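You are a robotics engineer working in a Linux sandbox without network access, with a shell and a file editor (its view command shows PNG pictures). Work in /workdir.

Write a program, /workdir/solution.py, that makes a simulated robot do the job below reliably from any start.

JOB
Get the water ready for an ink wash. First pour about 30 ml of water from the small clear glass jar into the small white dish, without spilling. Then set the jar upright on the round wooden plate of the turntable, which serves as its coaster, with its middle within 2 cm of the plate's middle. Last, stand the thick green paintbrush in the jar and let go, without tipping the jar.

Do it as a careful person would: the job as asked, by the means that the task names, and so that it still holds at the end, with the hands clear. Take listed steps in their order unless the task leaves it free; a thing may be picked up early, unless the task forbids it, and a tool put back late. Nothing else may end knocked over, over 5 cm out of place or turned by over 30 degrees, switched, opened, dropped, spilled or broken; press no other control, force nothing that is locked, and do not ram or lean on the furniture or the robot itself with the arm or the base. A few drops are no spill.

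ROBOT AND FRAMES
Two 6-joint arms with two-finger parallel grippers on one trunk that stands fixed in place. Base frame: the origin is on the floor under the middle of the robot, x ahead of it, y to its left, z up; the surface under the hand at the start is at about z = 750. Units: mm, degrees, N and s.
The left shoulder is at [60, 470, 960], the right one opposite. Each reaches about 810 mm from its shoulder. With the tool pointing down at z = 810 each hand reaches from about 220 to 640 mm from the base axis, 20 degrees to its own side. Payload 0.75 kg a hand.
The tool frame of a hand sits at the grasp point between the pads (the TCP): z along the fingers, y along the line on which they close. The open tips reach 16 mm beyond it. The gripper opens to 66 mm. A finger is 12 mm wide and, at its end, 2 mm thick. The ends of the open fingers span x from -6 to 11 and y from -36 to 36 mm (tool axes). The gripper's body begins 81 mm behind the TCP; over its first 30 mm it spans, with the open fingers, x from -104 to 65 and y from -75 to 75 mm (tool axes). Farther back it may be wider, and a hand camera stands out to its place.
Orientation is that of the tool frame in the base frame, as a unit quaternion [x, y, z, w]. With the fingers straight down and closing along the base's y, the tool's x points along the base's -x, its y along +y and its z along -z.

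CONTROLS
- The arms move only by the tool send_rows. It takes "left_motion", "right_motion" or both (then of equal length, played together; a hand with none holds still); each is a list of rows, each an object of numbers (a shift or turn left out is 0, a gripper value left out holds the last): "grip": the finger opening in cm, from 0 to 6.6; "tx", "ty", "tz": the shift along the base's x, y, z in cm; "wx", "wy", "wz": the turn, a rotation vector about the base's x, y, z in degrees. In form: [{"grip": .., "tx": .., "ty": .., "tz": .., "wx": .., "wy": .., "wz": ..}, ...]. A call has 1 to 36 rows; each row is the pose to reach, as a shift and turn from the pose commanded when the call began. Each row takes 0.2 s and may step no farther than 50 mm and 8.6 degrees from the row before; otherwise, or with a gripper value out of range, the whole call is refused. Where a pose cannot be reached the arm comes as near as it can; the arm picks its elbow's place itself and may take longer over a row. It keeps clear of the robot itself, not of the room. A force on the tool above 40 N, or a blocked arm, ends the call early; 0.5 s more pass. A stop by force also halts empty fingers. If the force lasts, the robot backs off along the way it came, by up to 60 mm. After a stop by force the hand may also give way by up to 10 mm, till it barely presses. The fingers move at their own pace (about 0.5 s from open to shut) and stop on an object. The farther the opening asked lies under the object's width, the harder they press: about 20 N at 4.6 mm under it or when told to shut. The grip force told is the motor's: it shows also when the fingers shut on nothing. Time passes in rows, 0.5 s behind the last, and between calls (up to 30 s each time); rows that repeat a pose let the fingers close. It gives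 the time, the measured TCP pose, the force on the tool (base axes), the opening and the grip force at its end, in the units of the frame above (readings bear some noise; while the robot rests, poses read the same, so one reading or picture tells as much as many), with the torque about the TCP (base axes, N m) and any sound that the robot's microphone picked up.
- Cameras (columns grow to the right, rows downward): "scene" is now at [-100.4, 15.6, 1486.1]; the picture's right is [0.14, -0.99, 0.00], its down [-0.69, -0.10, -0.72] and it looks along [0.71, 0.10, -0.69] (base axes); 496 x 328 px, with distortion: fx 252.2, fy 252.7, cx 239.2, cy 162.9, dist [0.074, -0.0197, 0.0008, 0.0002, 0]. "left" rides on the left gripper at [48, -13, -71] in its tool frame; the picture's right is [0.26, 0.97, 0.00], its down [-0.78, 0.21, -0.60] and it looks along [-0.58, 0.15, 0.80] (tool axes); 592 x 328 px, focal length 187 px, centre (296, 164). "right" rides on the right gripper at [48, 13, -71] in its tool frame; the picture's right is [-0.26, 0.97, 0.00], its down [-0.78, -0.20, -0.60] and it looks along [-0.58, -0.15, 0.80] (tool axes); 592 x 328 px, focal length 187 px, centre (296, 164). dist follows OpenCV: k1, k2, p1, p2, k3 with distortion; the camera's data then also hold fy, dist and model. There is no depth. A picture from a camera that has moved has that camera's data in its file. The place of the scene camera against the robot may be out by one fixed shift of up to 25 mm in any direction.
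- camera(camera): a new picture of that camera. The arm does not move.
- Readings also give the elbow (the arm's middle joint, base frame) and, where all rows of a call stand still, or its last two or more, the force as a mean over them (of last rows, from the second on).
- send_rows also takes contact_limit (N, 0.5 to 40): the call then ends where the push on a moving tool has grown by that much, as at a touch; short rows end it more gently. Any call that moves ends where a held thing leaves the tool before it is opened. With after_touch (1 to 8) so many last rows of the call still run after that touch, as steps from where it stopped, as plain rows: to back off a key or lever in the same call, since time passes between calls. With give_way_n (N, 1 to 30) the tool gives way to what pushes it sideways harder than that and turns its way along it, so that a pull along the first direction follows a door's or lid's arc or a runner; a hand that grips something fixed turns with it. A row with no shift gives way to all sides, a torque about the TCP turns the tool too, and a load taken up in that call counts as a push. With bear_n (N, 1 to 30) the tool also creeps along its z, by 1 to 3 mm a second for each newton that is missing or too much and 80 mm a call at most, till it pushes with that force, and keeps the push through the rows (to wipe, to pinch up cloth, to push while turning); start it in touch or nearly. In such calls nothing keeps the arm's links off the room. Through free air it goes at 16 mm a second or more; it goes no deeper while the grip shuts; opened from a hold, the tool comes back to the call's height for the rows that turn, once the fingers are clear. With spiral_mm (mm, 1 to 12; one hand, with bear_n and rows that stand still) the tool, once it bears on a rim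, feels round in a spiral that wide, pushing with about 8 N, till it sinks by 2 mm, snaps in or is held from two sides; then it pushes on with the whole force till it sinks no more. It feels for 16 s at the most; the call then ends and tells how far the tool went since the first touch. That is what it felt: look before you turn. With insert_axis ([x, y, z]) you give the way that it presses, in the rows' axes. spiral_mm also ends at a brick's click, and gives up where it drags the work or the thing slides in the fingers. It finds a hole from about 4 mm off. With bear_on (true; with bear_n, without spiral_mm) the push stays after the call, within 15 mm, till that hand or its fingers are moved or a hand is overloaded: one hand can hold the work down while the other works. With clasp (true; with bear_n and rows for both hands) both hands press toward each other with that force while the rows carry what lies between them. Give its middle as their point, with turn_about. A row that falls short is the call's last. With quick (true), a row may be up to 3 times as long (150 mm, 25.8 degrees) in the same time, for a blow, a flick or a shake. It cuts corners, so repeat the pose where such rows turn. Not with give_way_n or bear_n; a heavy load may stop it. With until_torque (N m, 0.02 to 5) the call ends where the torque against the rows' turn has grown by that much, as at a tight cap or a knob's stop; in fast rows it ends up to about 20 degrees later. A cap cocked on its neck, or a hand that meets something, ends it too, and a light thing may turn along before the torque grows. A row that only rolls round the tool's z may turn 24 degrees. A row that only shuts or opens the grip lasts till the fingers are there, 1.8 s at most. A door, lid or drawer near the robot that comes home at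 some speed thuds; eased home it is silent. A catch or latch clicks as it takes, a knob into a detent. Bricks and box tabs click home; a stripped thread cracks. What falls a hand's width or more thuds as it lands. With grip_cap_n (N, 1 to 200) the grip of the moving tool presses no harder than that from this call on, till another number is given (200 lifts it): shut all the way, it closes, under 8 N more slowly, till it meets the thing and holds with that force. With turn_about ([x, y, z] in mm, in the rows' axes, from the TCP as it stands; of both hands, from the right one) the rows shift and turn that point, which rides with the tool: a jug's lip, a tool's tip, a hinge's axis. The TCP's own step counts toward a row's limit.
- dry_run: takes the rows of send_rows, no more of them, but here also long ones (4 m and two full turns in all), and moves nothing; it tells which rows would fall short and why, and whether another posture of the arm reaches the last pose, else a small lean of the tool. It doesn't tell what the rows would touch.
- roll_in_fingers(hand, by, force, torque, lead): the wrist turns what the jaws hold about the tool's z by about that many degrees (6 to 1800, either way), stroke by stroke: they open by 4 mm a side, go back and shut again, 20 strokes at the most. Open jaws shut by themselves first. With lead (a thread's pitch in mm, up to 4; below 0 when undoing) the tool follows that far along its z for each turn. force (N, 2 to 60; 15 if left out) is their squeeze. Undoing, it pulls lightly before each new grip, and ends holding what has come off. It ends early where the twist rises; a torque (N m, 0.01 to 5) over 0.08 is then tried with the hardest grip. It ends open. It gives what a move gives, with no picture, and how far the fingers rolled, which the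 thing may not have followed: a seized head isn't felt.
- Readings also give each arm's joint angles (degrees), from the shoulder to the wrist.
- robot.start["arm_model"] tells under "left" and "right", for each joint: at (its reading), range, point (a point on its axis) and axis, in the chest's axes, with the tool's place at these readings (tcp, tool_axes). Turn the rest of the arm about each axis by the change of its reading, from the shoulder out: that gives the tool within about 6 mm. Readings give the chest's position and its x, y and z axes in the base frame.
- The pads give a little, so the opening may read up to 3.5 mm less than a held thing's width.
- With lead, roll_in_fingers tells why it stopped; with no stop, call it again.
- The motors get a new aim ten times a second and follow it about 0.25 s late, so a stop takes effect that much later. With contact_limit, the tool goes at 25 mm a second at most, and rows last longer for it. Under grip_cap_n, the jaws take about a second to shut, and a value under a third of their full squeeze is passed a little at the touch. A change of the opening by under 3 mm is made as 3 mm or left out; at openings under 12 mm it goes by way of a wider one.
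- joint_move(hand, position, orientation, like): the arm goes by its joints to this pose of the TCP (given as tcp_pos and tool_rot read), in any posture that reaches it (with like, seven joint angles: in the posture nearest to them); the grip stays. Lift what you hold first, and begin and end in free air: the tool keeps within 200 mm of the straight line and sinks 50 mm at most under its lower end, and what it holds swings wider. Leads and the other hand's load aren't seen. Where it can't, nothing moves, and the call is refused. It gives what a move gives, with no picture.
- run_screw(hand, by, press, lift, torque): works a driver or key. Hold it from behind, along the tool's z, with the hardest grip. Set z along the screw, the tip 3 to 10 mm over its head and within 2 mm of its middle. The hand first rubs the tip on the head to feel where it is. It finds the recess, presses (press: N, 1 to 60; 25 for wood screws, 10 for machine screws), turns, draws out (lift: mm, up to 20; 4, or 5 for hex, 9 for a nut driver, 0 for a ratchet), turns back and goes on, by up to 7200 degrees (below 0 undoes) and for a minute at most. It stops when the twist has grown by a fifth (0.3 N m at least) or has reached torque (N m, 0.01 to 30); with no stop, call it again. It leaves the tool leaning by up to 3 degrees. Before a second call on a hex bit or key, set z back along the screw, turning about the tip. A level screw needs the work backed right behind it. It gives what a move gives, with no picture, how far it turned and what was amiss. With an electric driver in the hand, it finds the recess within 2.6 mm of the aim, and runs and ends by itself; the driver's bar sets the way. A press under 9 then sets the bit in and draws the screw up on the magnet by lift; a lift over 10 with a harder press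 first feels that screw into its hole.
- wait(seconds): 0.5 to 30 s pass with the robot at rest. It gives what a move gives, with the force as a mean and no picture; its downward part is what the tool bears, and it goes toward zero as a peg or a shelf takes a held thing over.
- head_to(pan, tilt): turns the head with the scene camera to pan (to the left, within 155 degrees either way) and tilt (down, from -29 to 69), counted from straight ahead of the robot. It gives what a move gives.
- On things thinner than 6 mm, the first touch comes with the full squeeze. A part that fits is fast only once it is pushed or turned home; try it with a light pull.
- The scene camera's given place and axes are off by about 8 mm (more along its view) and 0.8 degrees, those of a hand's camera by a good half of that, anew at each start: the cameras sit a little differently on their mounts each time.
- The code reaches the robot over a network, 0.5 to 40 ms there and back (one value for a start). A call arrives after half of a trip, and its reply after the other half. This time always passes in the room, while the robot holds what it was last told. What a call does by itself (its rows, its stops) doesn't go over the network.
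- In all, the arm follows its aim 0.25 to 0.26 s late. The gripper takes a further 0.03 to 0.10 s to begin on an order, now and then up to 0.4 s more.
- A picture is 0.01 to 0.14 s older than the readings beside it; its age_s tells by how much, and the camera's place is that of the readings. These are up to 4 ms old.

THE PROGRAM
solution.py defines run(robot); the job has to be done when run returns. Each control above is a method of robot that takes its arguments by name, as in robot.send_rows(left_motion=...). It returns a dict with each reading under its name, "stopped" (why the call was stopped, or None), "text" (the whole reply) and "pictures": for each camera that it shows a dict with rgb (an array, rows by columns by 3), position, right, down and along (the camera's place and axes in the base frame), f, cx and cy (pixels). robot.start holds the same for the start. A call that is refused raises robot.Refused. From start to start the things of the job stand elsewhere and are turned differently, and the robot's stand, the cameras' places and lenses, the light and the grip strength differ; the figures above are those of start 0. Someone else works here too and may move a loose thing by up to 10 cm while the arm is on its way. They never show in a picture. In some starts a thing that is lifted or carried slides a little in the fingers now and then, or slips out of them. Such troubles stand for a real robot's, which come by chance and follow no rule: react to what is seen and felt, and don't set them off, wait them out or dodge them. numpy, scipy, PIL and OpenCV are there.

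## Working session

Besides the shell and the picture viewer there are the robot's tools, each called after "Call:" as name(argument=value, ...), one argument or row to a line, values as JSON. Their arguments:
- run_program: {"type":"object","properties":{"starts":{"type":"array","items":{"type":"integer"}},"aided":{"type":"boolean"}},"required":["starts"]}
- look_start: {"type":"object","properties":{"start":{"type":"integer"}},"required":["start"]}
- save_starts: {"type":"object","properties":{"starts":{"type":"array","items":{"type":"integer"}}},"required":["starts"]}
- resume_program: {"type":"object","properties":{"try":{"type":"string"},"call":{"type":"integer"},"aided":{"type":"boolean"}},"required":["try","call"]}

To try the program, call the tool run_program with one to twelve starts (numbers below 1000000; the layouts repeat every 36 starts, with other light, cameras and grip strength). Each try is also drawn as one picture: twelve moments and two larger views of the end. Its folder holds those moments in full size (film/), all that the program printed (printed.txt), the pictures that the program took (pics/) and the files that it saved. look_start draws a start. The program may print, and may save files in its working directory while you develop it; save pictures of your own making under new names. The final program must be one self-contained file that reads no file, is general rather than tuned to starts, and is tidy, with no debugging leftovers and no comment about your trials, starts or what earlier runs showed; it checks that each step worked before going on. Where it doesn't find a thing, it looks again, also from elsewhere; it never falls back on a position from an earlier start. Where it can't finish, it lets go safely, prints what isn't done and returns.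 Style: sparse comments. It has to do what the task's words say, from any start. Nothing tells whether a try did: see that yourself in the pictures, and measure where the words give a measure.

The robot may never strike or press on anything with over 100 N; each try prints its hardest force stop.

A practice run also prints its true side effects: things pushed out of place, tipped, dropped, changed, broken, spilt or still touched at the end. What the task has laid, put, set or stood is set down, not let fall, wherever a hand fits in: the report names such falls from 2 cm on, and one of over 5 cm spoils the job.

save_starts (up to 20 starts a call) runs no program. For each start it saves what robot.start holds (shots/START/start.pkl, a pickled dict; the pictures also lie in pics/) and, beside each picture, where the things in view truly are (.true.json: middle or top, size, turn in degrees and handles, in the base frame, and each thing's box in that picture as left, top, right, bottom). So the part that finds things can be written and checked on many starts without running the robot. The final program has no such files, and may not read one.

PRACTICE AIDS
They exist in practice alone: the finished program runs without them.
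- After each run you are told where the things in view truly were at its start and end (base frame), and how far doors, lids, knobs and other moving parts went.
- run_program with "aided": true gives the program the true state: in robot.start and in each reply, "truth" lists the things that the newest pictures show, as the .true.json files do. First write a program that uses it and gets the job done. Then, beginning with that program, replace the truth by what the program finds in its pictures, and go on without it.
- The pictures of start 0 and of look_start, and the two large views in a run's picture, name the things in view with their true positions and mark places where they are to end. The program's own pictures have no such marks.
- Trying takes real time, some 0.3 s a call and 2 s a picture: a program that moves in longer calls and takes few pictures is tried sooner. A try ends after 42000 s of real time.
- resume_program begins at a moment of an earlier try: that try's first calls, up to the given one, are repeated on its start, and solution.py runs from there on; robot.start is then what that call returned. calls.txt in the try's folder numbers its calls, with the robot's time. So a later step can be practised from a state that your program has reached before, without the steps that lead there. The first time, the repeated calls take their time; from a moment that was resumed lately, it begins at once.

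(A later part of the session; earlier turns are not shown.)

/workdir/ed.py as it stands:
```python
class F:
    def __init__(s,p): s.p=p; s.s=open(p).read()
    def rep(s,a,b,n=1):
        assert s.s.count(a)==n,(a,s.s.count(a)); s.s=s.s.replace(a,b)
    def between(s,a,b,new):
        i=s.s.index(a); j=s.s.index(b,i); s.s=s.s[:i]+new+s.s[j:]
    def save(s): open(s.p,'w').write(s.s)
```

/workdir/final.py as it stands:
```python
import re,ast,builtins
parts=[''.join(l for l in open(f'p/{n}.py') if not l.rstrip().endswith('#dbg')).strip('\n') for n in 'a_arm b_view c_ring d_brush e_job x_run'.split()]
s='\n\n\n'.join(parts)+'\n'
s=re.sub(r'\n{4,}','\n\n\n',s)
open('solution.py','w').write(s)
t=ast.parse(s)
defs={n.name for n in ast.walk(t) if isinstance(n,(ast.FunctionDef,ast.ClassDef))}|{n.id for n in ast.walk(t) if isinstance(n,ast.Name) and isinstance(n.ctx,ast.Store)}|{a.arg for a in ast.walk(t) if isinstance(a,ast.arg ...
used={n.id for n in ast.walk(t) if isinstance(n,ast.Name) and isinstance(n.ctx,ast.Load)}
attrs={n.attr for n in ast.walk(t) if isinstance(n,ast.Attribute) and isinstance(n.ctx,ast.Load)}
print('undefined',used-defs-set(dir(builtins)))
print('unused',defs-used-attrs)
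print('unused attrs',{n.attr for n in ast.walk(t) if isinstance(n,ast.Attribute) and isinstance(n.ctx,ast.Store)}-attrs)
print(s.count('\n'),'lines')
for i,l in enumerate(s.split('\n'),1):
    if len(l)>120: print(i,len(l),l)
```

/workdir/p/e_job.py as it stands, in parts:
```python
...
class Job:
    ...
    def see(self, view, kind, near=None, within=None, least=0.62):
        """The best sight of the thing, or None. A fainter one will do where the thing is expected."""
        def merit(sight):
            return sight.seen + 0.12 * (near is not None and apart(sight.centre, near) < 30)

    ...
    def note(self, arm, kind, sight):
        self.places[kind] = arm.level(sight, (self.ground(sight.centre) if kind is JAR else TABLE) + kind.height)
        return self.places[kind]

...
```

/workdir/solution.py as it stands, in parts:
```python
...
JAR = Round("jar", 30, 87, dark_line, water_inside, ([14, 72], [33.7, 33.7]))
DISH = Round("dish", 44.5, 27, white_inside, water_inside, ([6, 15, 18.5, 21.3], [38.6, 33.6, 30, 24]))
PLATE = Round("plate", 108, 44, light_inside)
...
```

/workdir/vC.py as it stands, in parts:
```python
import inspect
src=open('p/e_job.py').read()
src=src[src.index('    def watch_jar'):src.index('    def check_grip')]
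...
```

```bash
cd /workdir && python3 final.py && python3 -m py_compile solution.py && grep -nE "say\(|SPY|dbg|pickle|open\(|truth" solution.py; grep -nE '^\s*#' solution.py; sed -n '/^PLATE_TOP/,/# Pouring/p' solution.py
```

```text
undefined set()
unused {'__init__', None, 'run', '_'}
unused attrs set()
1218 lines
72:    # How far friction holds each joint behind its command.
87:        # What the camera has shown of the readings' errors: in each joint, and in height besides.
207:# A finger's two tip corners, a point on each of its long edges and its bulging root,
208:# in tool axes, with y counted from its inner face.
461:# The brush, measured from the tip of its bristles.
526:# Points on the jar's outside, from the middle of its rim, with z along its axis.
530:# A short, brisk dip keeps the water from running down the glass. It has to pass the level that is to remain.
533:# The jar travels so low that, should it slip, it comes to stand while its rim is still between the fingers.
571:# How the jar sits in a hand: the middle of its rim and its axis in tool axes, the fingers' opening, how well it showed.
589:    # Looking
611:            # The edges of the dish can pass for the jar's rim.
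645:    # Moving with care
679:    # The jar
685:        # More lean gives the reach for a far plate, but shows the rim more nearly edge on.
770:            # Without the water's edge the rim tells the axis poorly, so that is kept unless the jar has slid.
873:    # Pouring
968:    # The jar on the plate
1006:    # The brush
1041:        # The hand leans away from the plate, with the fingertips down at the table.
1068:            # With no room for a finger beside the plate, the brush is first drawn away by one end.
1133:        # Turned aside from the forearm's line, where the wrist would lock.
1140:            # Taken the other way round, it is first turned back above the jar's height.
1162:    # When something has slipped or was moved
PLATE_TOP = TABLE + PLATE.height
# Points on the jar's outside, from the middle of its rim, with z along its axis.
JAR_SKIN = np.concatenate([circles(-depth * UP, UP, 31 if depth < 12 else 35, 24) for depth in np.linspace(0, 87, 30)])
MOUTH, ML_PER_MM = 28.3, 3.57
WANTED, ENOUGH = 30, 25
# A short, brisk dip keeps the water from running down the glass. It has to pass the level that is to remain.
DIP, OVERSHOOT = (0.3, 0.45, 0.6, 0.72, 0.83, 0.92, 1, 1, 0.4), 4.9
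AHEAD, GAP = -16, 5
# The jar travels so low that, should it slip, it comes to stand while its rim is still between the fingers.
LOW, OVER = 11, 16
PINCH_LEAN, PINCH_FLARE, PINCH_DEPTH = 25, 15, 18
BRUSH_GRIP, BRUSH_SLANT = 125, 9
POURING, PLACING, STANDING = "pouring the water", "setting the jar on the plate", "standing the brush in the jar"


class Lost(Exception):
    """A thing is no longer where it was seen or held."""


def lattice(*ranges):
    """All sums of multiples of these vectors, each given with its greatest multiple."""
    counts = np.meshgrid(*(np.arange(-most, most + 1) for _, most in ranges))
    return sum(count.reshape(-1, 1) * step for count, (step, _) in zip(counts, ranges))


def square(step, most):
    return lattice(*((step * axis, most) for axis in np.eye(3)[:2]))


def cube(step, most):
    return lattice(*((step * axis, most) for axis in np.eye(3)))


def apart(a, b):
    return norm(flat(a - b))


def solve(matrix, values):
    return np.linalg.lstsq(matrix, values, rcond=None)[0]


def brim_tilt(depth):
    """The tilt at which water that stands `depth` below the jar's rim comes to its lip."""
    return np.degrees(np.arctan2(depth, MOUTH))


# How the jar sits in a hand: the middle of its rim and its axis in tool axes, the fingers' opening, how well it showed.
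Hold = namedtuple("Hold", "arm rim axis width seen")


class Job:
    def __init__(self, robot):
        readings = dict(robot.start)
        self.robot = robot
        self.left, self.right = Arm(robot, "left", readings), Arm(robot, "right", readings)
        self.done = set()
        self.places = {}
        self.hold = None
        self.brush_rest = None
        self.brush_lifted = False
        self.first_depth = None
        self.tip_axis = None
        self.dips = 0

    # Looking

    def park(self, arm):
        p, spot = arm.pose()[0], vec(300, 400 * arm.side, 1060)
        if p[2] < 960:
            arm.move(vec(*p[:2], 970))
        if norm(p - spot) > 30:
            arm.move(spot, leaning(arm.outward(spot), 15), 66)

    def other(self, arm):
        return self.right if arm is self.left else self.left

    def ground(self, point):
        return PLATE_TOP if PLATE in self.places and apart(point, self.places[PLATE]) < PLATE.radius else TABLE

    def see(self, view, kind, near=None, within=None, least=0.62):
        """The best sight of the thing, or None. A fainter one will do where the thing is expected."""
        def merit(sight):
            return sight.seen + 0.12 * (near is not None and apart(sight.centre, near) < 30)

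        sights = kind.find(view, near, within)
        if kind is JAR:
            # The edges of the dish can pass for the jar's rim.
            dish = self.see(view, DISH, least=0.88)
            sights += kind.find(view, near, within, PLATE_TOP)
            sights = [s for s in sights if not dish or view.beside(s.centre, dish.centre) > 32]
        sight = max((s for s in sights if merit(s) > least), key=merit, default=None)
        return sight

    def note(self, arm, kind, sight):
        self.places[kind] = arm.level(sight, (self.ground(sight.centre) if kind is JAR else TABLE) + kind.height)
        return self.places[kind]

    def search(self, arm, kind, distance=200):
        """Look where the thing was, then all over the work area, and confirm it from close by."""
        sweep = [vec(x, y * arm.side, 800) for x, y in
                 ((430, 230), (530, 90), (370, 60), (470, -80), (570, 280), (330, 330), (640, 120), (470, 420))]
        last = [self.places[kind]] if kind in self.places else []
        self.park(self.other(arm))
        for (far, yaw), spot in product(((300, 0), (240, -30)), last + sweep):
            arm.move(*arm.viewpoint(spot, far, yaw=yaw * arm.side), 66)
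            view = View(arm)
            for other in (JAR, DISH, PLATE):
                glimpse = other is not kind and other not in self.places and self.see(view, other)
                if glimpse:
                    self.places[other] = glimpse.centre
            sight = self.see(view, kind, self.places.get(kind))
            if sight:
                arm.move(*arm.viewpoint(sight.centre, distance))
                view = View(arm)
                sight = self.see(view, kind, sight.centre, 130, 0.7)
            if sight:
                self.note(arm, kind, sight)
                return view, sight
        raise Failed(f"the {kind.name} is not to be seen")

    # Moving with care

    def go(self, arm, p, R, **options):
        """Move with a load. A stop is tried once more, unless the fingers are empty."""
        for _ in range(2):
            if arm.settle(p, R, **options) and arm.width() > 1.5:
                return
            if arm.width() < 1.5:
                break
        raise Lost

    def hover(self, arm, p, R):
        if arm.reaches(*arm.pose()):
            self.go(arm, p + 11 * UP, R, within=2.5, step=6, spin=2)

    def touch_down(self, arm, p, give):
        """Lower the tool to p and on, till the soft arm stays `give` mm behind its command, or more well above p."""
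        behind = 0
        while behind < give + max(0, arm.pose()[0][2] - p[2] - 9):
            aim = arm.pose()[0] + 4 * arm.downward()
            if aim[2] < p[2] - 25:
                raise Lost
            if not arm.move(aim, step=2):
                break
            behind = max(0, behind + min(4, arm.pose()[0][2] - aim[2]) - 0.5)

    def release(self, arm, opening=28):
        self.hold = self.brush_rest = None
        arm.move(grip=opening, hold=2)
        p, R = arm.pose()
        for _ in range(3):
            if arm.move(p - 70 * R[:, 2], step=10):
                break

    # The jar

    def pinch_pose(self, arm, rim):
        """The jar is wider than the hand, so its wall is pinched, along the slope from neck to shoulder."""
        out = arm.outward(rim)
        wall, flare = rim - JAR.radius * arm.side * np.cross(UP, out), turn(-arm.side * PINCH_FLARE * out)
        # More lean gives the reach for a far plate, but shows the rim more nearly edge on.
        least = PINCH_LEAN + np.interp(apart(self.places[PLATE], arm.shoulder), (705, 735), (0, 5))
        for lean in np.arange(least, 56, 2):
            R = flare @ leaning(out, lean)
            tips = wall + PINCH_DEPTH * flare @ (out * sin(lean) / cos(lean) / 2 - UP)
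            p = tips - R @ vec(3.5, 0, 16)
            if arm.reaches(p, R) and arm.reaches(p - 100 * R[:, 2], R):
                return p, R
        raise Failed("the jar is out of reach")

    def approach_jar(self, arm):
        """Bring the fingers to just above the jar. Gives the water's depths below the rim, as gauged on the way."""
        rim, depths = self.places[JAR], []
        for back in (100, 70, 45):
            for _ in range(4):
                p, R = self.pinch_pose(arm, rim)
                arm.move(p - back * R[:, 2], R, 28, step=20)
                view = View(arm)
                sight = self.see(view, JAR, rim, 120)
                if not sight:
                    break
                water = JAR.gauge(view, sight)
                if water.wet > 0.5:
                    sight = water
                    depths.append(water.depth)
                before, rim = rim, self.note(arm, JAR, sight)
                if norm(rim - before) < back / 4:
                    break
            else:
                raise Lost
            if not sight and back < 100:
                raise Lost
        return depths

    def take_jar(self, arm):
        rim = self.places[JAR]
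        for most in (16, 13, 8):
            p, R = self.pinch_pose(arm, rim)
            arm.move(p, R, step=8)
            sight = JAR.follow(View(arm), rim, UP, cube(1.1, 6), tilt=4)
            rim = sight.centre
            miss = self.pinch_pose(arm, rim)[0] - arm.pose()[0]
            if sight.seen < 0.45 or norm(miss) > most:
                raise Lost
            if abs(miss @ R[:, 1]) < 4 and norm(flat(miss)) < 5 and -2 < miss[2] < 4.5:
                break
        p, R = arm.pose()
        self.hold = Hold(arm, (rim - p) @ R, UP @ R, 0, 1)
        arm.move(grip=0, hold=4)
        self.watch_jar(standing=True)
        lifted = arm.pose()[0] + (LOW + 1) * UP
        self.go(arm, lifted, None, within=4, step=5)
        if self.ground(rim) == TABLE and apart(rim, self.roomy(rim)) > 4:
            self.go(arm, lifted + self.roomy(rim) - rim, None, within=4, step=8)
        self.watch_jar()
        self.check_grip(-1)

    def rim(self):
        p, R = self.hold.arm.pose()
        return p + R @ self.hold.rim

    def tilt(self):
        return norm(swing(UP, self.hold.arm.pose()[1] @ self.hold.axis))

    def watch_jar(self, standing=False):
        """Measure anew how the jar sits in the fingers. While it still stands, it cannot have slid far."""
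        arm = self.hold.arm
        if arm.width() < 1.5:
            raise Lost
        view, (p, R) = View(arm), arm.pose()
        rim, axis, inward = self.rim(), R @ self.hold.axis, R[:, 1]
        out = np.cross(inward, axis)
        sight = JAR.fit(view, rim, axis, axis, pinched=True)
        if standing:
            sight = JAR.follow(view, rim, axis, cube(1.1, 6), p, square(3, 1), pinched=True)
        elif sight.seen < 0.85 * self.hold.seen or abs(arm.width() - self.hold.width) > 0.25:
            turns = lattice((4 * inward, 4), (3.5 * out, 4)) + 7 * arm.side * arm.outward(rim)
            shifts = lattice((1.7 * axis, 8), (2.2 * out, 3), (1.5 * inward, 1)) - 8 * axis
            slid = JAR.follow(view, rim, axis, shifts, p, turns, tilt=8, pinched=True)
            sight = slid if slid.seen > sight.seen + 0.05 else sight
        seen = sight.seen
        if sight.normal[2] > cos(36):
            water = JAR.gauge(view, sight, np.arange(33, 52, 0.5), lattice((2 * inward, 3), (2 * out, 3)), True)
            sight = water if water.wet > 0.45 else sight
        elif (sight.centre - rim) @ R[:, 2] < 3:
            # Without the water's edge the rim tells the axis poorly, so that is kept unless the jar has slid.
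            sight = JAR.fit(view, sight.centre, axis, axis, tilt=0.02, pinched=True)
        self.hold = self.hold._replace(width=arm.width())
        if seen < 0.2:
            raise Lost
        self.hold = Hold(arm, (sight.centre - p) @ R, sight.normal @ R, arm.width(), seen)
        return view

    def has_slid(self):
        return abs(self.hold.arm.width() - self.hold.width) > 0.15

    def check_grip(self, most):
        """The jar has to be taken anew once its rim has slid to `most` mm beyond the TCP."""
        if self.has_slid():
            self.watch_jar()
        if self.hold.rim[2] > most:
            raise Lost

    def jar_pose(self, point, out, tilt=0.0, lip=False):
        """Tool pose that has the middle of the rim, or the lip, at this point; and the jar's skin then."""
        arm, rim, axis = self.hold[:3]
        jar = turn(-arm.side * tilt * out) @ axes(UP, out)
        R = jar @ axes(axis, np.cross(vec(0, 1, 0), axis)).T
        centre = point - lip * JAR.radius * arm.side * jar[:, 1]
        return centre - R @ rim, R, centre + JAR_SKIN @ jar.T

    def upright_pose(self, spot, height):
        return self.jar_pose(vec(*spot[:2], height), self.hold.arm.outward(spot))[:2]

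    def rise_needed(self, skin, margin):
        """How far the jar has to go up to clear table, dish and plate."""
        ground = np.full(len(skin), TABLE)
        for kind in (DISH, PLATE):
            over = np.linalg.norm((skin - self.places[kind])[:, :2], axis=1) < kind.radius + margin
            ground[over] = np.maximum(ground[over], TABLE + kind.height + 1)
        return np.max(ground - skin[:, 2])

    def roomy(self, spot):
        """The nearest spot on the table at which the jar has room beside dish and plate."""
        for kind in (DISH, PLATE):
            away = flat(spot - self.places[kind])
            spot = spot + unit(away) * max(0, kind.radius + 54 - norm(away))
        return spot

    def carry(self, goal, most):
        """Take the jar upright to above the goal, round what is in the way and no higher than need be."""
        arm, start = self.hold.arm, self.rim()
        spots = np.linspace(start, goal, int(apart(start, goal) / 70) + 2)[1:-1]
        if self.ground(start) == self.ground(goal) == PLATE_TOP:
            spots = []
        for spot in [*map(self.roomy, spots), goal]:
            rim = self.rim()
            if apart(rim, spot) < 8:
                continue
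            if apart(rim, start) > 8:
                self.watch_jar()
                self.check_grip(most)
            floor = min(self.ground(rim), self.ground(spot)) + JAR.height
            height = max(self.rise_needed(flat(place) + JAR_SKIN, 8) for place in np.linspace(rim, spot, 20))
            room, step = (OVER, 22) if height > floor + 2 else (LOW, 14)
            height += room
            if not arm.reaches(*self.upright_pose(spot, height), 598):
                raise Lost
            if height > rim[2] + 8:
                self.go(arm, *self.upright_pose(rim, height), within=6, step=step, spin=3)
            self.go(arm, *self.upright_pose(spot, height), within=6, step=step, spin=3)

    def set_down(self, goal):
        arm = self.hold.arm
        for _ in range(2):
            p, R = self.upright_pose(goal, self.ground(goal) + JAR.height)
            self.hover(arm, p, R)
            if not self.has_slid():
                break
            self.watch_jar()
        self.touch_down(arm, p, 4.5)
        self.places[JAR] = self.rim()
        self.release(arm)

    def put_aside(self):
        """Set the jar down about where it is, but not on the plate's edge."""
        goal = self.rim()
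        if apart(goal, self.places[PLATE]) > 85:
            goal = self.roomy(goal)
        self.carry(goal, np.inf)
        self.set_down(goal)

    def landing(self):
        """The spot on the plate that is as near its middle as the hand reaches."""
        arm, plate = self.hold.arm, self.places[PLATE]
        spots = [plate - short * arm.outward(plate) for short in range(0, 69, 2)]
        top = PLATE_TOP + JAR.height + OVER
        return next((spot for spot in spots if arm.reaches(*self.upright_pose(spot, top), 584)), spots[-1])

    def put_on_plate(self):
        self.carry(self.landing(), 6)
        plate = PLATE.follow(self.watch_jar(), self.places[PLATE], UP, square(2, 12), tilt=0.02)
        if plate.seen > 0.3 and abs(plate.centre[2] - PLATE_TOP) < 10:
            self.places[PLATE] = vec(*plate.centre[:2], PLATE_TOP)
        if apart(self.rim(), self.places[PLATE]) > 78:
            self.carry(self.landing(), 6)
        self.set_down(self.landing())

    # Pouring
```

```bash
cd /workdir && sed -n '/# Pouring/,$p' solution.py
```

```text
    # Pouring

    def choose_tip_axis(self):
        """The jar tips about the arm's line to the dish, turned till the jar's bottom misses the plate."""
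        dish = self.places[DISH]
        for yaw in range(0, 25, 2):
            self.tip_axis = turn(-yaw * UP) @ self.left.outward(dish)
            if apart(dish - 100 * np.cross(UP, self.tip_axis), self.places[PLATE]) > PLATE.radius + 50:
                break

    def pour_pose(self, tilt, ahead, gap, margin=1):
        """The jar's lip is `ahead` of the dish's middle, and the jar `gap` above what it would touch."""
        p, R, skin = self.jar_pose(self.places[DISH] + ahead * np.cross(UP, self.tip_axis), self.tip_axis, tilt, True)
        return p + UP * (self.rise_needed(skin, margin) + gap), R

    def tilting(self, first, last):
        tilts = np.linspace(first, last, int(abs(last - first) / 2.5) + 2)
        aheads = np.interp(tilts, (0, 28, 48), (-75, -31, AHEAD))
        return [self.pour_pose(tilt, ahead, LOW - tilt / 15, 6) for tilt, ahead in zip(tilts, aheads)]

    def watch_dish(self, reach, least):
        """Measure jar and dish in one picture. At least so much of the dish has to show near its place."""
        view = self.watch_jar()
        sight = DISH.follow(view, self.places[DISH], UP, cube(2, reach // 2), tilt=0.02)
        if sight.seen < least:
            raise Lost
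        return view, sight

    def dip(self, depth, amount):
        """Pour this amount from the jar, whose water stands `depth` below its rim."""
        arm, dish = self.left, self.places[DISH]
        brim, peak = brim_tilt(depth), brim_tilt(depth + amount / ML_PER_MM) + OVERSHOOT
        self.choose_tip_axis()
        self.carry(dish - 105 * np.cross(UP, self.tip_axis), 1)
        view, sight = self.watch_dish(24, 0.35)
        line = sight.centre - view.eye
        self.places[DISH] = view.eye + line * (dish[2] - view.eye[2]) / line[2]
        self.check_grip(1)
        try:
            arm.follow(self.tilting(0, 28))
            self.watch_dish(10, 0.12)
            self.check_grip(1)
            arm.follow(self.tilting(28, brim - 10))
            self.watch_jar()
            self.check_grip(1)
            self.go(arm, *self.pour_pose(brim - 6, AHEAD, GAP), step=4, spin=1.5)
            self.check_grip(1)
            self.dips += 1
            tilts = [brim - 2] + [brim + part * (peak - brim) for part in DIP] + [brim - 4]
            if arm.follow([self.pour_pose(tilt, AHEAD, GAP) for tilt in tilts] + self.tilting(brim - 10, 35)):
                self.watch_jar()
        finally:
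            if arm.width() > 1.5:
                arm.follow(self.tilting(min(self.tilt(), brim - 10), 0))

    def gauge_dish(self):
        """How much water the dish holds, or None if no water's edge shows in it."""
        for distance in (200, 170, 230):
            water = DISH.gauge(*self.search(self.left, DISH, distance))
            if not self.dips:
                return 0
            if water.wet > 0.75 and 4 < water.depth < 21:
                return DISH.volume(water.depth)
        return None

    def pour(self):
        arm = self.left
        if PLATE not in self.places or not self.dips:
            self.search(arm, PLATE, 300)
        while True:
            poured = self.gauge_dish()
            if poured is not None and poured >= ENOUGH:
                break
            if self.dips > 3:
                raise Failed("too little water has gone into the dish")
            self.search(arm, JAR)
            depths = self.approach_jar(arm)
            if not depths:
                raise Lost
            depth = np.median(depths)
            if not self.dips:
                self.first_depth = depth
            if poured is None:
                poured = (depth - self.first_depth) * ML_PER_MM
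                if poured >= ENOUGH:
                    break
            self.take_jar(arm)
            self.dip(depth, WANTED - poured)
            water = DISH.gauge(*self.watch_dish(16, 0))
            if water.wet > 0.5 and DISH.volume(water.depth) < ENOUGH - 2:
                self.put_aside()
            else:
                self.put_on_plate()
        print(f"The dish holds about {poured:.0f} ml.")

    # The jar on the plate

    def jar_offset(self):
        """How far the jar stands from the plate's middle, as one picture shows them both."""
        arm = self.right
        self.park(self.left)
        for distance in (300, 340, 320):
            arm.move(*arm.viewpoint(self.places[PLATE] + 30 * UP, distance), 66)
            view = View(arm)
            plate, jar = self.see(view, PLATE, self.places[PLATE], 120), self.see(view, JAR, self.places[PLATE], 120)
            if plate and jar:
                offset = flat(turn(swing(plate.normal, UP)) @ (jar.centre - plate.centre))
                self.note(arm, PLATE, plate)
                return offset
        raise Lost

    def jar_hand(self):
        """The right hand centres the jar where the left one has fallen short, unless it is out of its reach."""
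        jar = self.places[JAR]
        return self.left if self.ground(jar) == TABLE and apart(jar, self.right.shoulder) > 640 else self.right

    def place_jar(self):
        for _ in range(5):
            try:
                self.search(self.jar_hand(), JAR)
            except Failed:
                self.search(self.other(self.jar_hand()), JAR)
            arm = self.jar_hand()
            if self.ground(self.places[JAR]) == TABLE:
                self.search(arm, PLATE, 300)
                self.search(arm, JAR)
            elif norm(self.jar_offset()) < 11:
                return
            self.approach_jar(arm)
            self.take_jar(arm)
            self.put_on_plate()
        raise Failed("the jar is off the plate's middle")

    # The brush

    def see_brush(self, near, within):
        """The lying brush, or None. One that shows through the jar may be standing in it, and does not count."""
        view, jar = View(self.right), self.places[JAR] - 35 * UP
        brush = lying_brush(view, flat(near) + (self.ground(near) + 7) * UP, within)
        if brush and min(view.beside(brush.tip + place * brush.along, jar) for place in (FERRULE_END, 190)) > 45:
            return brush
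        return None

    def search_brush(self):
        arm, plate = self.right, self.places[PLATE]
        for x, y in ((0, -150), (-100, -150), (80, -180), (0, -270), (-110, -270), (-150, 0), (-60, 160), (110, -20)):
            spot = vec(plate[0] + x, plate[1] + y, TABLE)
            arm.move(*arm.viewpoint(spot, 330), 66)
            brush = self.see_brush(spot, 280)
            if brush:
                return brush
        raise Failed("the brush is not to be seen")

    def approach_brush(self):
        arm, brush = self.right, self.search_brush()
        for height in (140, 85):
            for _ in range(3):
                before = brush.tip + BRUSH_GRIP * brush.along
                arm.move(before + height * UP - (30 + 0.3 * height) * brush.along, axes(-UP, -brush.along), 44)
                seen = self.see_brush(before, 200)
                brush = seen or brush
                if norm(brush.tip + BRUSH_GRIP * brush.along - before) < 20:
                    break
        return brush

    def pinch_brush(self, brush, place):
        """Shut the fingers on the lying brush, `place` mm from its tip."""
        arm, grip, across = self.right, brush.tip + place * brush.along, np.cross(UP, brush.along)
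        # The hand leans away from the plate, with the fingertips down at the table.
        R = axes(sin(6) * across * np.sign(across @ (self.places[PLATE] - grip)) - cos(6) * UP, -brush.along)
        p = flat(grip) + (self.ground(grip) + 1.5) * UP - R @ vec(3.5, 0, 16.5)
        arm.move(vec(*p[:2], arm.pose()[0][2]), R, 27)
        for _ in range(3):
            arm.settle(p - 24 * R[:, 2], R, step=15)
            seen = brush_near(View(arm), brush, across)
            if not seen:
                raise Lost
            miss = (seen.tip + seen.along * ((grip - seen.tip) @ seen.along) - grip) @ across
            if abs(miss) > 15:
                raise Lost
            grip, p = grip + miss * across, p + miss * across
            if abs(miss) < 3:
                break
        self.hover(arm, p, R)
        self.touch_down(arm, p, 3)
        self.brush_rest = p, R
        if not arm.move(grip=0, hold=4):
            arm.move(grip=0, hold=4)

    def take_brush(self):
        def room(place):
            return apart(brush.tip + place * brush.along, plate) - PLATE.radius

        arm, plate, brush = self.right, self.places[PLATE], self.approach_brush()
        if -15 < room(BRUSH_GRIP) < 28:
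            # With no room for a finger beside the plate, the brush is first drawn away by one end.
            self.pinch_brush(brush, max((42, 172), key=room))
            p, R = self.brush_rest
            self.brush_rest = p + 45 * unit(flat(brush.tip + BRUSH_GRIP * brush.along - plate)), R
            self.lay_brush_back()
            self.release(arm)
            brush = self.approach_brush()
        self.pinch_brush(brush, BRUSH_GRIP)
        self.go(arm, arm.pose()[0] + 30 * UP, None, within=8, step=8)
        if not 4 < arm.width() < 14:
            raise Lost

    def brush_pose(self, tip, out):
        """Tool pose that holds the brush nearly upright, its top leaning toward `out`, with its tip there."""
        R = axes(out * cos(BRUSH_SLANT) - UP * sin(BRUSH_SLANT), -UP)
        return tip - R @ vec(3.5 + BRUSH_GRIP, 0, 10), R

    def lay_brush_back(self):
        arm, (p, R) = self.right, self.brush_rest
        if arm.pose()[0][2] > p[2] + 60:
            self.go(arm, vec(*arm.pose()[0][:2], self.places[JAR][2] + BRUSH_GRIP + 45), None, within=10, step=16)
            self.go(arm, vec(*p[:2], arm.pose()[0][2]), None, within=10, step=16)
            self.go(arm, p + 130 * UP, R, within=10, step=16, spin=5)
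        self.hover(arm, p, R)
        self.touch_down(arm, p, 3)

    def watch_mouth(self, least):
        """The left hand's pictures of the jar's mouth from several sides, each with the middle of the mouth."""
        eye, jar = self.left, self.places[JAR]
        for yaw, distance, lean in ((15, 240, 40), (-30, 240, 40), (-5, 215, 35), (-40, 220, 40), (25, 220, 35)):
            eye.move(*eye.viewpoint(jar + 30 * UP, distance, lean, yaw), 66)
            view = View(eye)
            sights = [s for s in JAR.find(view, jar, 70, PLATE_TOP)
                      if s.seen > least and apart(s.centre, jar) < 55 and abs(s.centre[2] - jar[2]) < 16]
            if sights:
                yield view, max(sights, key=lambda s: s.seen).centre

    def hanging_brush(self, along):
        """The held brush, with its tip counted from the middle of the mouth, from two lines of sight."""
        normals, offsets, heights = [], [], []
        for view, mouth in self.watch_mouth(0.55):
            brush = brush_near(view, Brush(mouth + 25 * along, along), unit(np.cross(along, mouth - view.eye)))
            if not brush:
                continue
            ferrule = brush.tip + FERRULE_END * brush.along
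            sight_line = unit(ferrule - view.eye)
            normals.append(unit(np.cross(sight_line, brush.along)))
            heights.append(np.cross(sight_line, normals[-1]))
            offsets.append((normals[-1] @ (ferrule - mouth), heights[-1] @ (ferrule - mouth)))
            if norm(np.cross(normals[0], normals[-1])) > sin(20):
                ferrule = solve(np.r_[normals, 0.3 * np.array(heights)], np.ravel(offsets * vec(1, 0.3), "F"))
                along = unit(solve(np.r_[normals, 0.1 * np.eye(3)], np.r_[np.zeros(len(normals)), along]))
                return Brush(ferrule - FERRULE_END * along, along)
        self.done.discard(PLACING)
        raise Lost

    def brush_in_jar(self):
        stands = any(brush_stands(view, mouth) for view, mouth in self.watch_mouth(0.4))
        self.park(self.left)
        return stands

    def place_brush(self):
        if self.brush_lifted and self.brush_in_jar():
            return
        arm, jar = self.right, self.places[JAR]
        # Turned aside from the forearm's line, where the wrist would lock.
        out = turn(35 * UP) @ arm.outward(jar)
        along = UP * cos(BRUSH_SLANT) + out * sin(BRUSH_SLANT)
        self.take_brush()
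        self.brush_lifted = True
        p, R = arm.pose()
        if R[:, 0] @ out > 0:
            # Taken the other way round, it is first turned back above the jar's height.
            self.go(arm, vec(*p[:2], jar[2] + 40), None, within=10, step=16)
            self.go(arm, arm.pose()[0], leaning(arm.outward(p), 0), within=10)
        self.go(arm, *self.brush_pose(vec(*arm.pose()[0][:2], jar[2] + 35), out), within=10, step=16, spin=5)
        self.go(arm, *self.brush_pose(jar + 35 * along, out), within=4, step=16, spin=4)
        for _ in range(4):
            brush = self.hanging_brush(along)
            miss = 15 * brush.along - brush.tip
            if brush.along[2] < cos(25):
                raise Lost
            above = arm.pose()[0] + miss
            self.go(arm, above, None, within=3, step=8)
            if norm(miss) < 14:
                break
        else:
            raise Lost
        self.go(arm, above - (15 + JAR.height - 5) * brush.along, None, within=8, step=8)
        self.release(arm, 40)
        self.park(arm)
        if not self.brush_in_jar():
            raise Lost

    # When something has slipped or was moved

    def free_hands(self):
        """Set down what is still held, and take both hands up."""
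        if self.hold:
            if self.hold.arm.width() > 1.5:
                self.put_aside()
            else:
                self.places[JAR] = self.rim()
                self.release(self.hold.arm)
        if self.brush_rest:
            self.park(self.left)
            if self.right.width() > 1.5:
                self.lay_brush_back()
            self.release(self.right)
        for arm in (self.left, self.right):
            p = arm.pose()[0]
            if p[2] < 930:
                arm.move(vec(*p[:2], 940), step=15)

    def attempt(self, work, tries):
        for _ in range(tries):
            try:
                self.free_hands()
                return work()
            except (Lost, self.robot.Refused):
                continue
        raise Failed("things kept slipping or moving")

    def work(self):
        for name, step in ((POURING, self.pour), (PLACING, self.place_jar), (STANDING, self.place_brush)):
            if name not in self.done:
                step()
                self.done.add(name)
        if norm(self.jar_offset()) > 20:
            self.done.discard(PLACING)
            raise Failed("the jar has been pushed off the plate's middle")
        self.park(self.right)

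    def withdraw(self):
        self.park(self.right)
        self.park(self.left)


def run(robot):
    job = Job(robot)
    try:
        job.attempt(job.work, 24)
    except Failed as trouble:
        print(f"Stopped: {trouble}.")
        try:
            job.attempt(job.withdraw, 3)
        except Failed:
            print("A hand could not set its load down.")
    for name in (POURING, PLACING, STANDING):
        if name not in job.done:
            print(f"Not done: {name}.")
```

```bash
cd /workdir && PYTHONPATH=. python3 - <<'E'
from ed import F
f=F('p/e_job.py')
f.between("        sight = max((s for s in sights if merit(s) > least)","    def note(","        return max((s for s in sights if merit(s) > least), key=merit, default=None)\n\n")
f.rep('''            for other in (JAR, DISH, PLATE):
                glimpse = other is not kind and other not in self.places and self.see(view, other)
                if glimpse:
                    self.places[other] = glimpse.centre
''','''            for thing in (JAR, DISH, PLATE):
                glimpse = thing is not kind and thing not in self.places and self.see(view, thing)
                if glimpse:
                    self.places[thing] = glimpse.centre
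''')
f.save()
E
python3 final.py && python3 -m py_compile solution.py && cp solution.py final_045.py && md5sum solution.py; ls runs | sed 's/.*start//' | sort -n | uniq | tail -3
```

```text
undefined set()
unused {None, '__init__', '_', 'run'}
unused attrs set()
1217 lines
802e2dd7a428d9620922803f44cc16ba  solution.py
321
322
323
```

Call:
run_program(
  starts=[324,325,326,327,328,329,330,331,332,333,334,335],
)

```text
start 324: the program ran to its end; ended at 174 s after 116 calls; force stops 0; side effects: none; picture: runs/045_start324/film.png
truly, at the start (base frame, mm): water jar middle [446.0, 110.0, 794.0], turned -104.0 degrees; mixing dish middle [560.0, 257.0, 765.0], turned -75.0 degrees; turntable top [470.0, -50.0, 795.0], turned -90.0 degrees; ink brush middle [470.0, -200.0, 756.0], turned -90.0 degrees; turntable plate middle [470.0, -50.0, 788.0], turned to -0.0 degrees (shut 0.0, open 360.0)
truly, at the end (base frame, mm): water jar middle [459.0, -53.0, 839.0], turned -118.0 degrees; mixing dish middle [560.0, 257.0, 765.0], turned -76.0 degrees; ink brush middle [455.0, -35.0, 880.0], turned -73.0 degrees
truly, parts that move: turntable plate turns from 0 (shut) to 360 (open) degrees: -0 at the start, -2.2 to -0 on the way, -2.2 at the end
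The dish holds about 30 ml.

start 325: the program ran to its end; ended at 208 s after 148 calls; force stops 0; side effects: none; picture: runs/045_start325/film.png
truly, at the start (base frame, mm): water jar middle [373.0, 127.0, 794.0], turned 153.0 degrees; mixing dish middle [558.0, 302.0, 765.0], turned -18.0 degrees; turntable top [470.0, -100.0, 795.0], turned -90.0 degrees; ink brush middle [470.0, -250.0, 756.0], turned -90.0 degrees; turntable plate middle [470.0, -100.0, 788.0], turned to -0.0 degrees (shut 0.0, open 360.0)
truly, at the end (base frame, mm): water jar middle [466.0, -97.0, 839.0], turned 141.0 degrees; mixing dish middle [558.0, 302.0, 765.0], turned -18.0 degrees; turntable top [470.0, -100.0, 795.0], turned -95.0 degrees; ink brush middle [467.0, -78.0, 880.0], turned -74.0 degrees
truly, parts that move: turntable plate turns from 0 (shut) to 360 (open) degrees: -0 at the start, -6.2 to 1.7 on the way, -5.3 at the end
The dish holds about 31 ml.

start 326: the program ran to its end; ended at 211 s after 145 calls; force stops 0; side effects: none; picture: runs/045_start326/film.png
truly, at the start (base frame, mm): water jar middle [408.0, 38.0, 794.0], turned 32.0 degrees; mixing dish middle [510.0, 286.0, 765.0], turned -79.0 degrees; turntable top [470.0, -100.0, 795.0], turned -90.0 degrees; ink brush middle [470.0, -250.0, 756.0], turned -90.0 degrees; turntable plate middle [470.0, -100.0, 788.0], turned to -0.0 degrees (shut 0.0, open 360.0)
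truly, at the end (base frame, mm): water jar middle [470.0, -101.0, 839.0], turned 16.0 degrees; mixing dish middle [510.0, 286.0, 765.0], turned -79.0 degrees; turntable top [470.0, -100.0, 795.0], turned -90.0 degrees; ink brush middle [480.0, -85.0, 880.0], turned -45.0 degrees; turntable plate middle [470.0, -100.0, 788.0], turned to 0.2 degrees (shut 0.0, open 360.0)
truly, parts that move: turntable plate turns from 0 (shut) to 360 (open) degrees: -0 at the start, -0.4 to 1.4 on the way, 0.2 at the end
The dish holds about 30 ml.

start 327: the program ran to its end; ended at 164 s after 110 calls; force stops 0; side effects: none; picture: runs/045_start327/film.png
truly, at the start (base frame, mm): water jar middle [337.0, 164.0, 794.0], turned 26.0 degrees; mixing dish middle [511.0, 272.0, 765.0], turned -147.0 degrees; turntable top [420.0, -50.0, 795.0], turned -90.0 degrees; ink brush middle [420.0, -200.0, 756.0], turned -90.0 degrees; turntable plate middle [420.0, -50.0, 788.0], turned to -0.0 degrees (shut 0.0, open 360.0)
truly, at the end (base frame, mm): water jar middle [418.0, -50.0, 839.0], turned 23.0 degrees; mixing dish middle [511.0, 273.0, 765.0], turned -147.0 degrees; turntable top [420.0, -50.0, 795.0], turned -86.0 degrees; ink brush middle [419.0, -32.0, 880.0], turned -66.0 degrees
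truly, parts that move: turntable plate turns from 0 (shut) to 360 (open) degrees: -0 at the start, -0 to 4.4 on the way, 4.4 at the end
The dish holds about 31 ml.

start 328: the program ran to its end; ended at 206 s after 148 calls; force stops 0; side effects: none; picture: runs/045_start328/film.png
truly, at the start (base frame, mm): water jar middle [360.0, 80.0, 794.0], turned -39.0 degrees; mixing dish middle [578.0, 336.0, 765.0], turned -92.0 degrees; turntable top [470.0, -100.0, 795.0], turned -90.0 degrees; ink brush middle [470.0, -250.0, 756.0], turned -90.0 degrees; turntable plate middle [470.0, -100.0, 788.0], turned to -0.0 degrees (shut 0.0, open 360.0)
truly, at the end (base frame, mm): water jar middle [470.0, -99.0, 839.0], turned -46.0 degrees; mixing dish middle [578.0, 336.0, 765.0], turned -92.0 degrees; turntable top [470.0, -100.0, 795.0], turned -94.0 degrees; ink brush middle [472.0, -81.0, 880.0], turned -95.0 degrees; turntable plate middle [470.0, -100.0, 788.0], turned to -4.4 degrees (shut 0.0, open 360.0)
truly, parts that move: turntable plate turns from 0 (shut) to 360 (open) degrees: -0 at the start, -4.5 to -0 on the way, -4.4 at the end
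The dish holds about 28 ml.

start 329: the program ran to its end; ended at 208 s after 149 calls; force stops 0; side effects: none; picture: runs/045_start329/film.png
truly, at the start (base frame, mm): water jar middle [629.0, 137.0, 794.0], turned 9.0 degrees; mixing dish middle [528.0, 305.0, 765.0], turned 106.0 degrees; turntable top [520.0, -100.0, 795.0], turned -90.0 degrees; ink brush middle [520.0, -250.0, 756.0], turned -90.0 degrees; turntable plate middle [520.0, -100.0, 788.0], turned to -0.0 degrees (shut 0.0, open 360.0)
truly, at the end (base frame, mm): water jar middle [521.0, -101.0, 839.0], turned -19.0 degrees; mixing dish middle [528.0, 305.0, 765.0], turned 106.0 degrees; turntable top [520.0, -100.0, 795.0], turned -94.0 degrees; ink brush middle [527.0, -84.0, 880.0], turned -83.0 degrees
truly, parts that move: turntable plate turns from 0 (shut) to 360 (open) degrees: -0 at the start, -3.7 to 0.3 on the way, -3.7 at the end
The dish holds about 34 ml.

start 330: the program ran to its end; ended at 208 s after 144 calls; force stops 0; side effects: none; picture: runs/045_start330/film.png
truly, at the start (base frame, mm): water jar middle [412.0, 49.0, 794.0], turned 109.0 degrees; mixing dish middle [366.0, 220.0, 765.0], turned 132.0 degrees; turntable top [470.0, -100.0, 795.0], turned -90.0 degrees; ink brush middle [470.0, -250.0, 756.0], turned -90.0 degrees; turntable plate middle [470.0, -100.0, 788.0], turned to -0.0 degrees (shut 0.0, open 360.0)
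truly, at the end (base frame, mm): water jar middle [472.0, -100.0, 839.0], turned 100.0 degrees; mixing dish middle [366.0, 220.0, 765.0], turned 132.0 degrees; turntable top [470.0, -100.0, 795.0], turned -96.0 degrees; ink brush middle [478.0, -82.0, 880.0], turned -60.0 degrees; turntable plate middle [470.0, -100.0, 788.0], turned to -6.1 degrees (shut 0.0, open 360.0)
truly, parts that move: turntable plate turns from 0 (shut) to 360 (open) degrees: -0 at the start, -6.1 to 0.7 on the way, -6.1 at the end
The dish holds about 30 ml.

start 331: the program ran to its end; ended at 284 s after 207 calls; force stops 0; side effects: none; picture: runs/045_start331/film.png
truly, at the start (base frame, mm): water jar middle [518.0, 61.0, 794.0], turned 0.0 degrees; mixing dish middle [576.0, 248.0, 765.0], turned -97.0 degrees; turntable top [520.0, -100.0, 795.0], turned -90.0 degrees; ink brush middle [520.0, -250.0, 756.0], turned -90.0 degrees; turntable plate middle [520.0, -100.0, 788.0], turned to -0.0 degrees (shut 0.0, open 360.0)
truly, at the end (base frame, mm): water jar middle [518.0, -90.0, 839.0], turned -19.0 degrees; mixing dish middle [576.0, 249.0, 765.0], turned -97.0 degrees; ink brush middle [522.0, -72.0, 880.0], turned -62.0 degrees
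truly, parts that move: turntable plate turns from 0 (shut) to 360 (open) degrees: -0 at the start, -6.3 to -0 on the way, -6.3 at the end
The dish holds about 31 ml.

start 332: the program ran to its end; ended at 205 s after 140 calls; force stops 0; side effects: none; picture: runs/045_start332/film.png
truly, at the start (base frame, mm): water jar middle [552.0, 129.0, 794.0], turned 171.0 degrees; mixing dish middle [495.0, 264.0, 765.0], turned -114.0 degrees; turntable top [470.0, -100.0, 795.0], turned -90.0 degrees; ink brush middle [470.0, -250.0, 756.0], turned -90.0 degrees; turntable plate middle [470.0, -100.0, 788.0], turned to -0.0 degrees (shut 0.0, open 360.0)
truly, at the end (base frame, mm): water jar middle [470.0, -100.0, 839.0], turned 141.0 degrees; mixing dish middle [495.0, 264.0, 765.0], turned -114.0 degrees; turntable top [470.0, -100.0, 795.0], turned -90.0 degrees; ink brush middle [472.0, -82.0, 880.0], turned -74.0 degrees
truly, parts that move: turntable plate turns from 0 (shut) to 360 (open) degrees: -0 at the start, -0.6 to 1.5 on the way, -0.2 at the end
The dish holds about 31 ml.

start 333: the program ran to its end; ended at 160 s after 103 calls; force stops 0; side effects: none; picture: runs/045_start333/film.png
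truly, at the start (base frame, mm): water jar middle [479.0, 96.0, 794.0], turned -18.0 degrees; mixing dish middle [536.0, 228.0, 765.0], turned 152.0 degrees; turntable top [470.0, -50.0, 795.0], turned -90.0 degrees; ink brush middle [470.0, -200.0, 756.0], turned -90.0 degrees; turntable plate middle [470.0, -50.0, 788.0], turned to -0.0 degrees (shut 0.0, open 360.0)
truly, at the end (base frame, mm): water jar middle [462.0, -48.0, 839.0], turned -30.0 degrees; mixing dish middle [536.0, 228.0, 765.0], turned 151.0 degrees; turntable top [470.0, -51.0, 795.0], turned -87.0 degrees; ink brush middle [467.0, -30.0, 880.0], turned -29.0 degrees
truly, parts that move: turntable plate turns from 0 (shut) to 360 (open) degrees: -0 at the start, -0 to 2.7 on the way, 2.7 at the end
The dish holds about 30 ml.

start 334: the program ran to its end; ended at 209 s after 145 calls; force stops 0; side effects: none; picture: runs/045_start334/film.png
truly, at the start (base frame, mm): water jar middle [492.0, 65.0, 794.0], turned 95.0 degrees; mixing dish middle [506.0, 271.0, 765.0], turned -126.0 degrees; turntable top [470.0, -150.0, 795.0], turned -90.0 degrees; ink brush middle [470.0, -300.0, 756.0], turned -90.0 degrees; turntable plate middle [470.0, -150.0, 788.0], turned to -0.0 degrees (shut 0.0, open 360.0)
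truly, at the end (base frame, mm): water jar middle [467.0, -149.0, 839.0], turned 73.0 degrees; mixing dish middle [506.0, 271.0, 765.0], turned -126.0 degrees; turntable top [470.0, -150.0, 795.0], turned -96.0 degrees; ink brush middle [471.0, -131.0, 880.0], turned -66.0 degrees; turntable plate middle [470.0, -150.0, 788.0], turned to -5.9 degrees (shut 0.0, open 360.0)
truly, parts that move: turntable plate turns from 0 (shut) to 360 (open) degrees: -0 at the start, -5.9 to -0 on the way, -5.9 at the end
The dish holds about 29 ml.

start 335: the program ran to its end; ended at 210 s after 146 calls; force stops 0; side effects: none; picture: runs/045_start335/film.png
truly, at the start (base frame, mm): water jar middle [550.0, 73.0, 794.0], turned 64.0 degrees; mixing dish middle [398.0, 314.0, 765.0], turned 118.0 degrees; turntable top [470.0, -100.0, 795.0], turned -90.0 degrees; ink brush middle [470.0, -250.0, 756.0], turned -90.0 degrees; turntable plate middle [470.0, -100.0, 788.0], turned to -0.0 degrees (shut 0.0, open 360.0)
truly, at the end (base frame, mm): water jar middle [476.0, -96.0, 839.0], turned 44.0 degrees; mixing dish middle [398.0, 314.0, 765.0], turned 118.0 degrees; turntable top [470.0, -100.0, 795.0], turned -92.0 degrees; ink brush middle [486.0, -81.0, 880.0], turned -27.0 degrees; turntable plate middle [470.0, -100.0, 788.0], turned to -2.2 degrees (shut 0.0, open 360.0)
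truly, parts that move: turntable plate turns from 0 (shut) to 360 (open) degrees: -0 at the start, -2.2 to 0.6 on the way, -2.2 at the end
The dish holds about 30 ml.
```

```bash
cd /workdir && ls runs/045_start331 runs/045_start331/film; head -5 runs/045_start331/calls.txt | cut -c1-200; for s in $(seq 324 335); do echo "$s: $(grep -ciE 'left the tool|thud|stopped' runs/045_start$s/calls.txt) $(ls runs/045_start$s/pics | grep -c png)"; done; grep -iE 'left the tool|thud|stop' runs/045_start*/calls.txt | cut -c1-220 | head -20
```

```text
runs/045_start331:
calls.txt
film
film.png
pics
printed.txt
solution.py

runs/045_start331/film:
00_0s.png
01_22s.png
02_44s.png
03_61s.png
04_84s.png
05_104s.png
06_119s.png
07_144s.png
08_170s.png
09_202s.png
10_244s.png
11_284s.png
1 2.4 s send_rows
2 4.4 s send_rows
3 4.4 s camera
4 11.4 s send_rows
5 11.4 s camera
324: 0 41
325: 0 53
326: 0 53
327: 0 39
328: 0 54
329: 0 53
330: 0 52
331: 0 78
332: 0 52
333: 0 37
334: 0 51
335: 0 54
```

View /workdir/runs/045_start331/film.png

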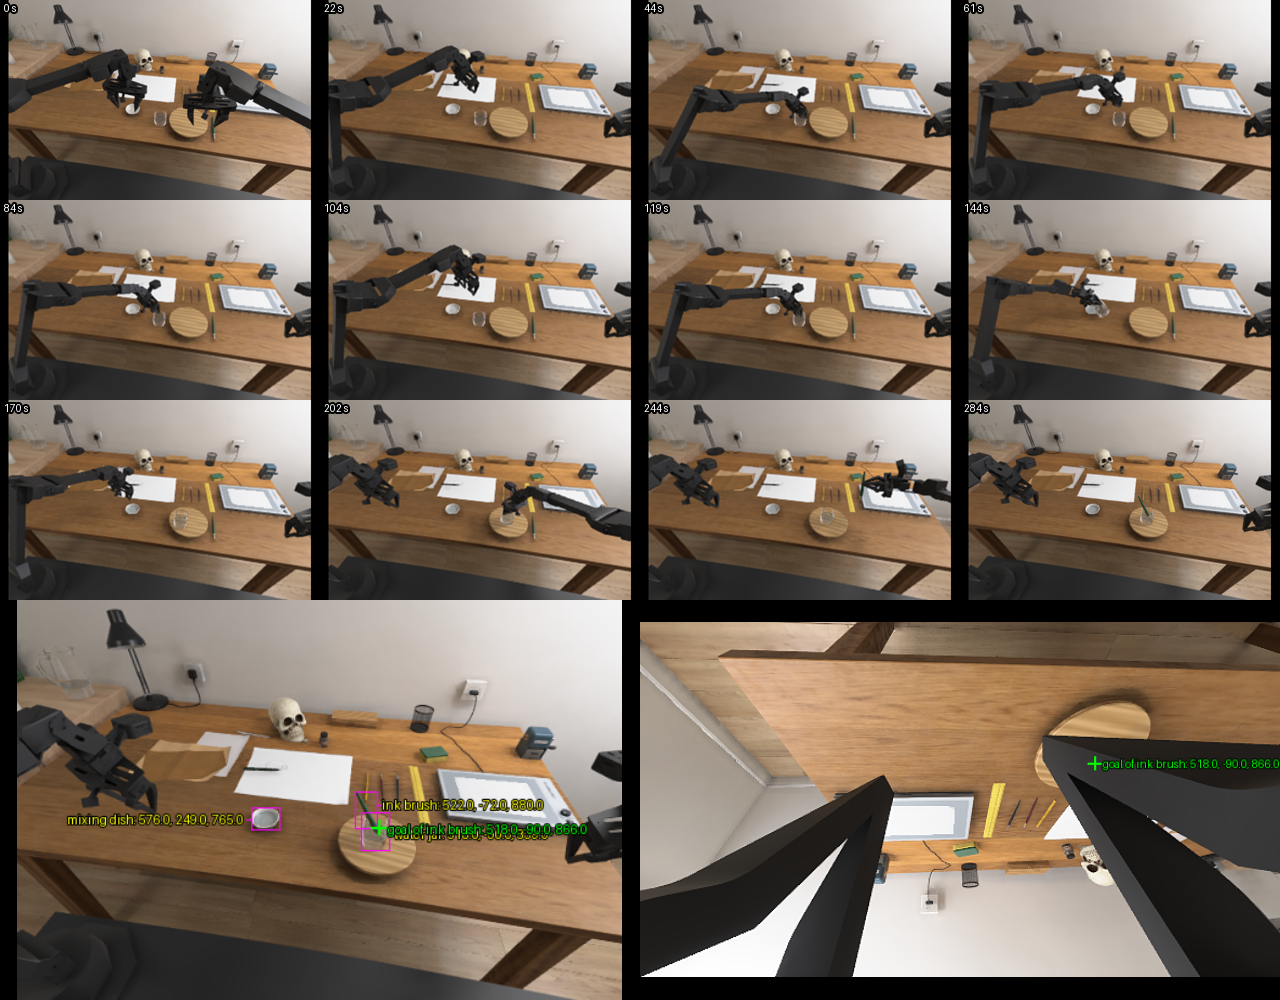

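```bash
cd /workdir && ls runs/045_start331/pics | grep png | tr '\n' ' '; cat pk.py; cat runs/045_start331/pics/$(ls runs/045_start331/pics | grep json | sed -n 12p) | head -c 600
```

```text
000_left.png 000_right.png 000_scene.png 003_left.png 006_left.png 008_left.png 011_left.png 013_left.png 016_left.png 018_left.png 021_left.png 023_left.png 026_left.png 028_left.png 030_left.png 033_left.png 035_left.png 040_left.png 053_left.png 055_left.png 058_left.png 060_left.png 062_left.png 065_left.png 067_left.png 070_left.png 072_left.png 075_left.png 077_left.png 080_left.png 083_left.png 085_left.png 087_left.png 090_left.png 092_left.png 095_left.png 097_left.png 100_left.png 102_left.png 104_left.png 106_left.png 109_left.png 112_left.png 114_left.png 116_left.png 119_left.png 121_left.png 125_left.png 127_left.png 129_left.png 132_left.png 134_left.png 137_left.png 147_left.png 150_left.png 154_right.png 157_right.png 159_right.png 161_right.png 163_right.png 166_right.png 168_right.png 170_right.png 173_right.png 176_right.png 185_right.png 188_right.png 190_right.png 192_right.png 194_right.png 196_right.png 202_right.png 216_left.png 218_left.png 222_left.png 225_left.png 234_left.png 237_right.png from dev import *
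# pk.py run cols scale picnumbers...
run=glob.glob('runs/'+sys.argv[1])[0]
it=[(cv2.imread(f)[...,::-1],f.split('/')[-1]) for n in sys.argv[4:] for f in glob.glob(f'{run}/pics/{int(n):03d}_*.png')]
sheet(it,int(sys.argv[2]),float(sys.argv[3]))
{"position": [424.6, 120.7, 936.7], "right": [0.3608, 0.8315, -0.4225], "down": [0.5992, 0.1405, 0.7881], "along": [0.7147, -0.5375, -0.4475], "f": 187.3, "cx": 296.0, "cy": 164.0, "age_s": 0.131}
```

```bash
cd /workdir && rm -f v/a.png && python3 pk.py 045_start331 3 0.75 30 33 35 40 75 77 80 104 106 109 112 119
```

```text
(no output)
```

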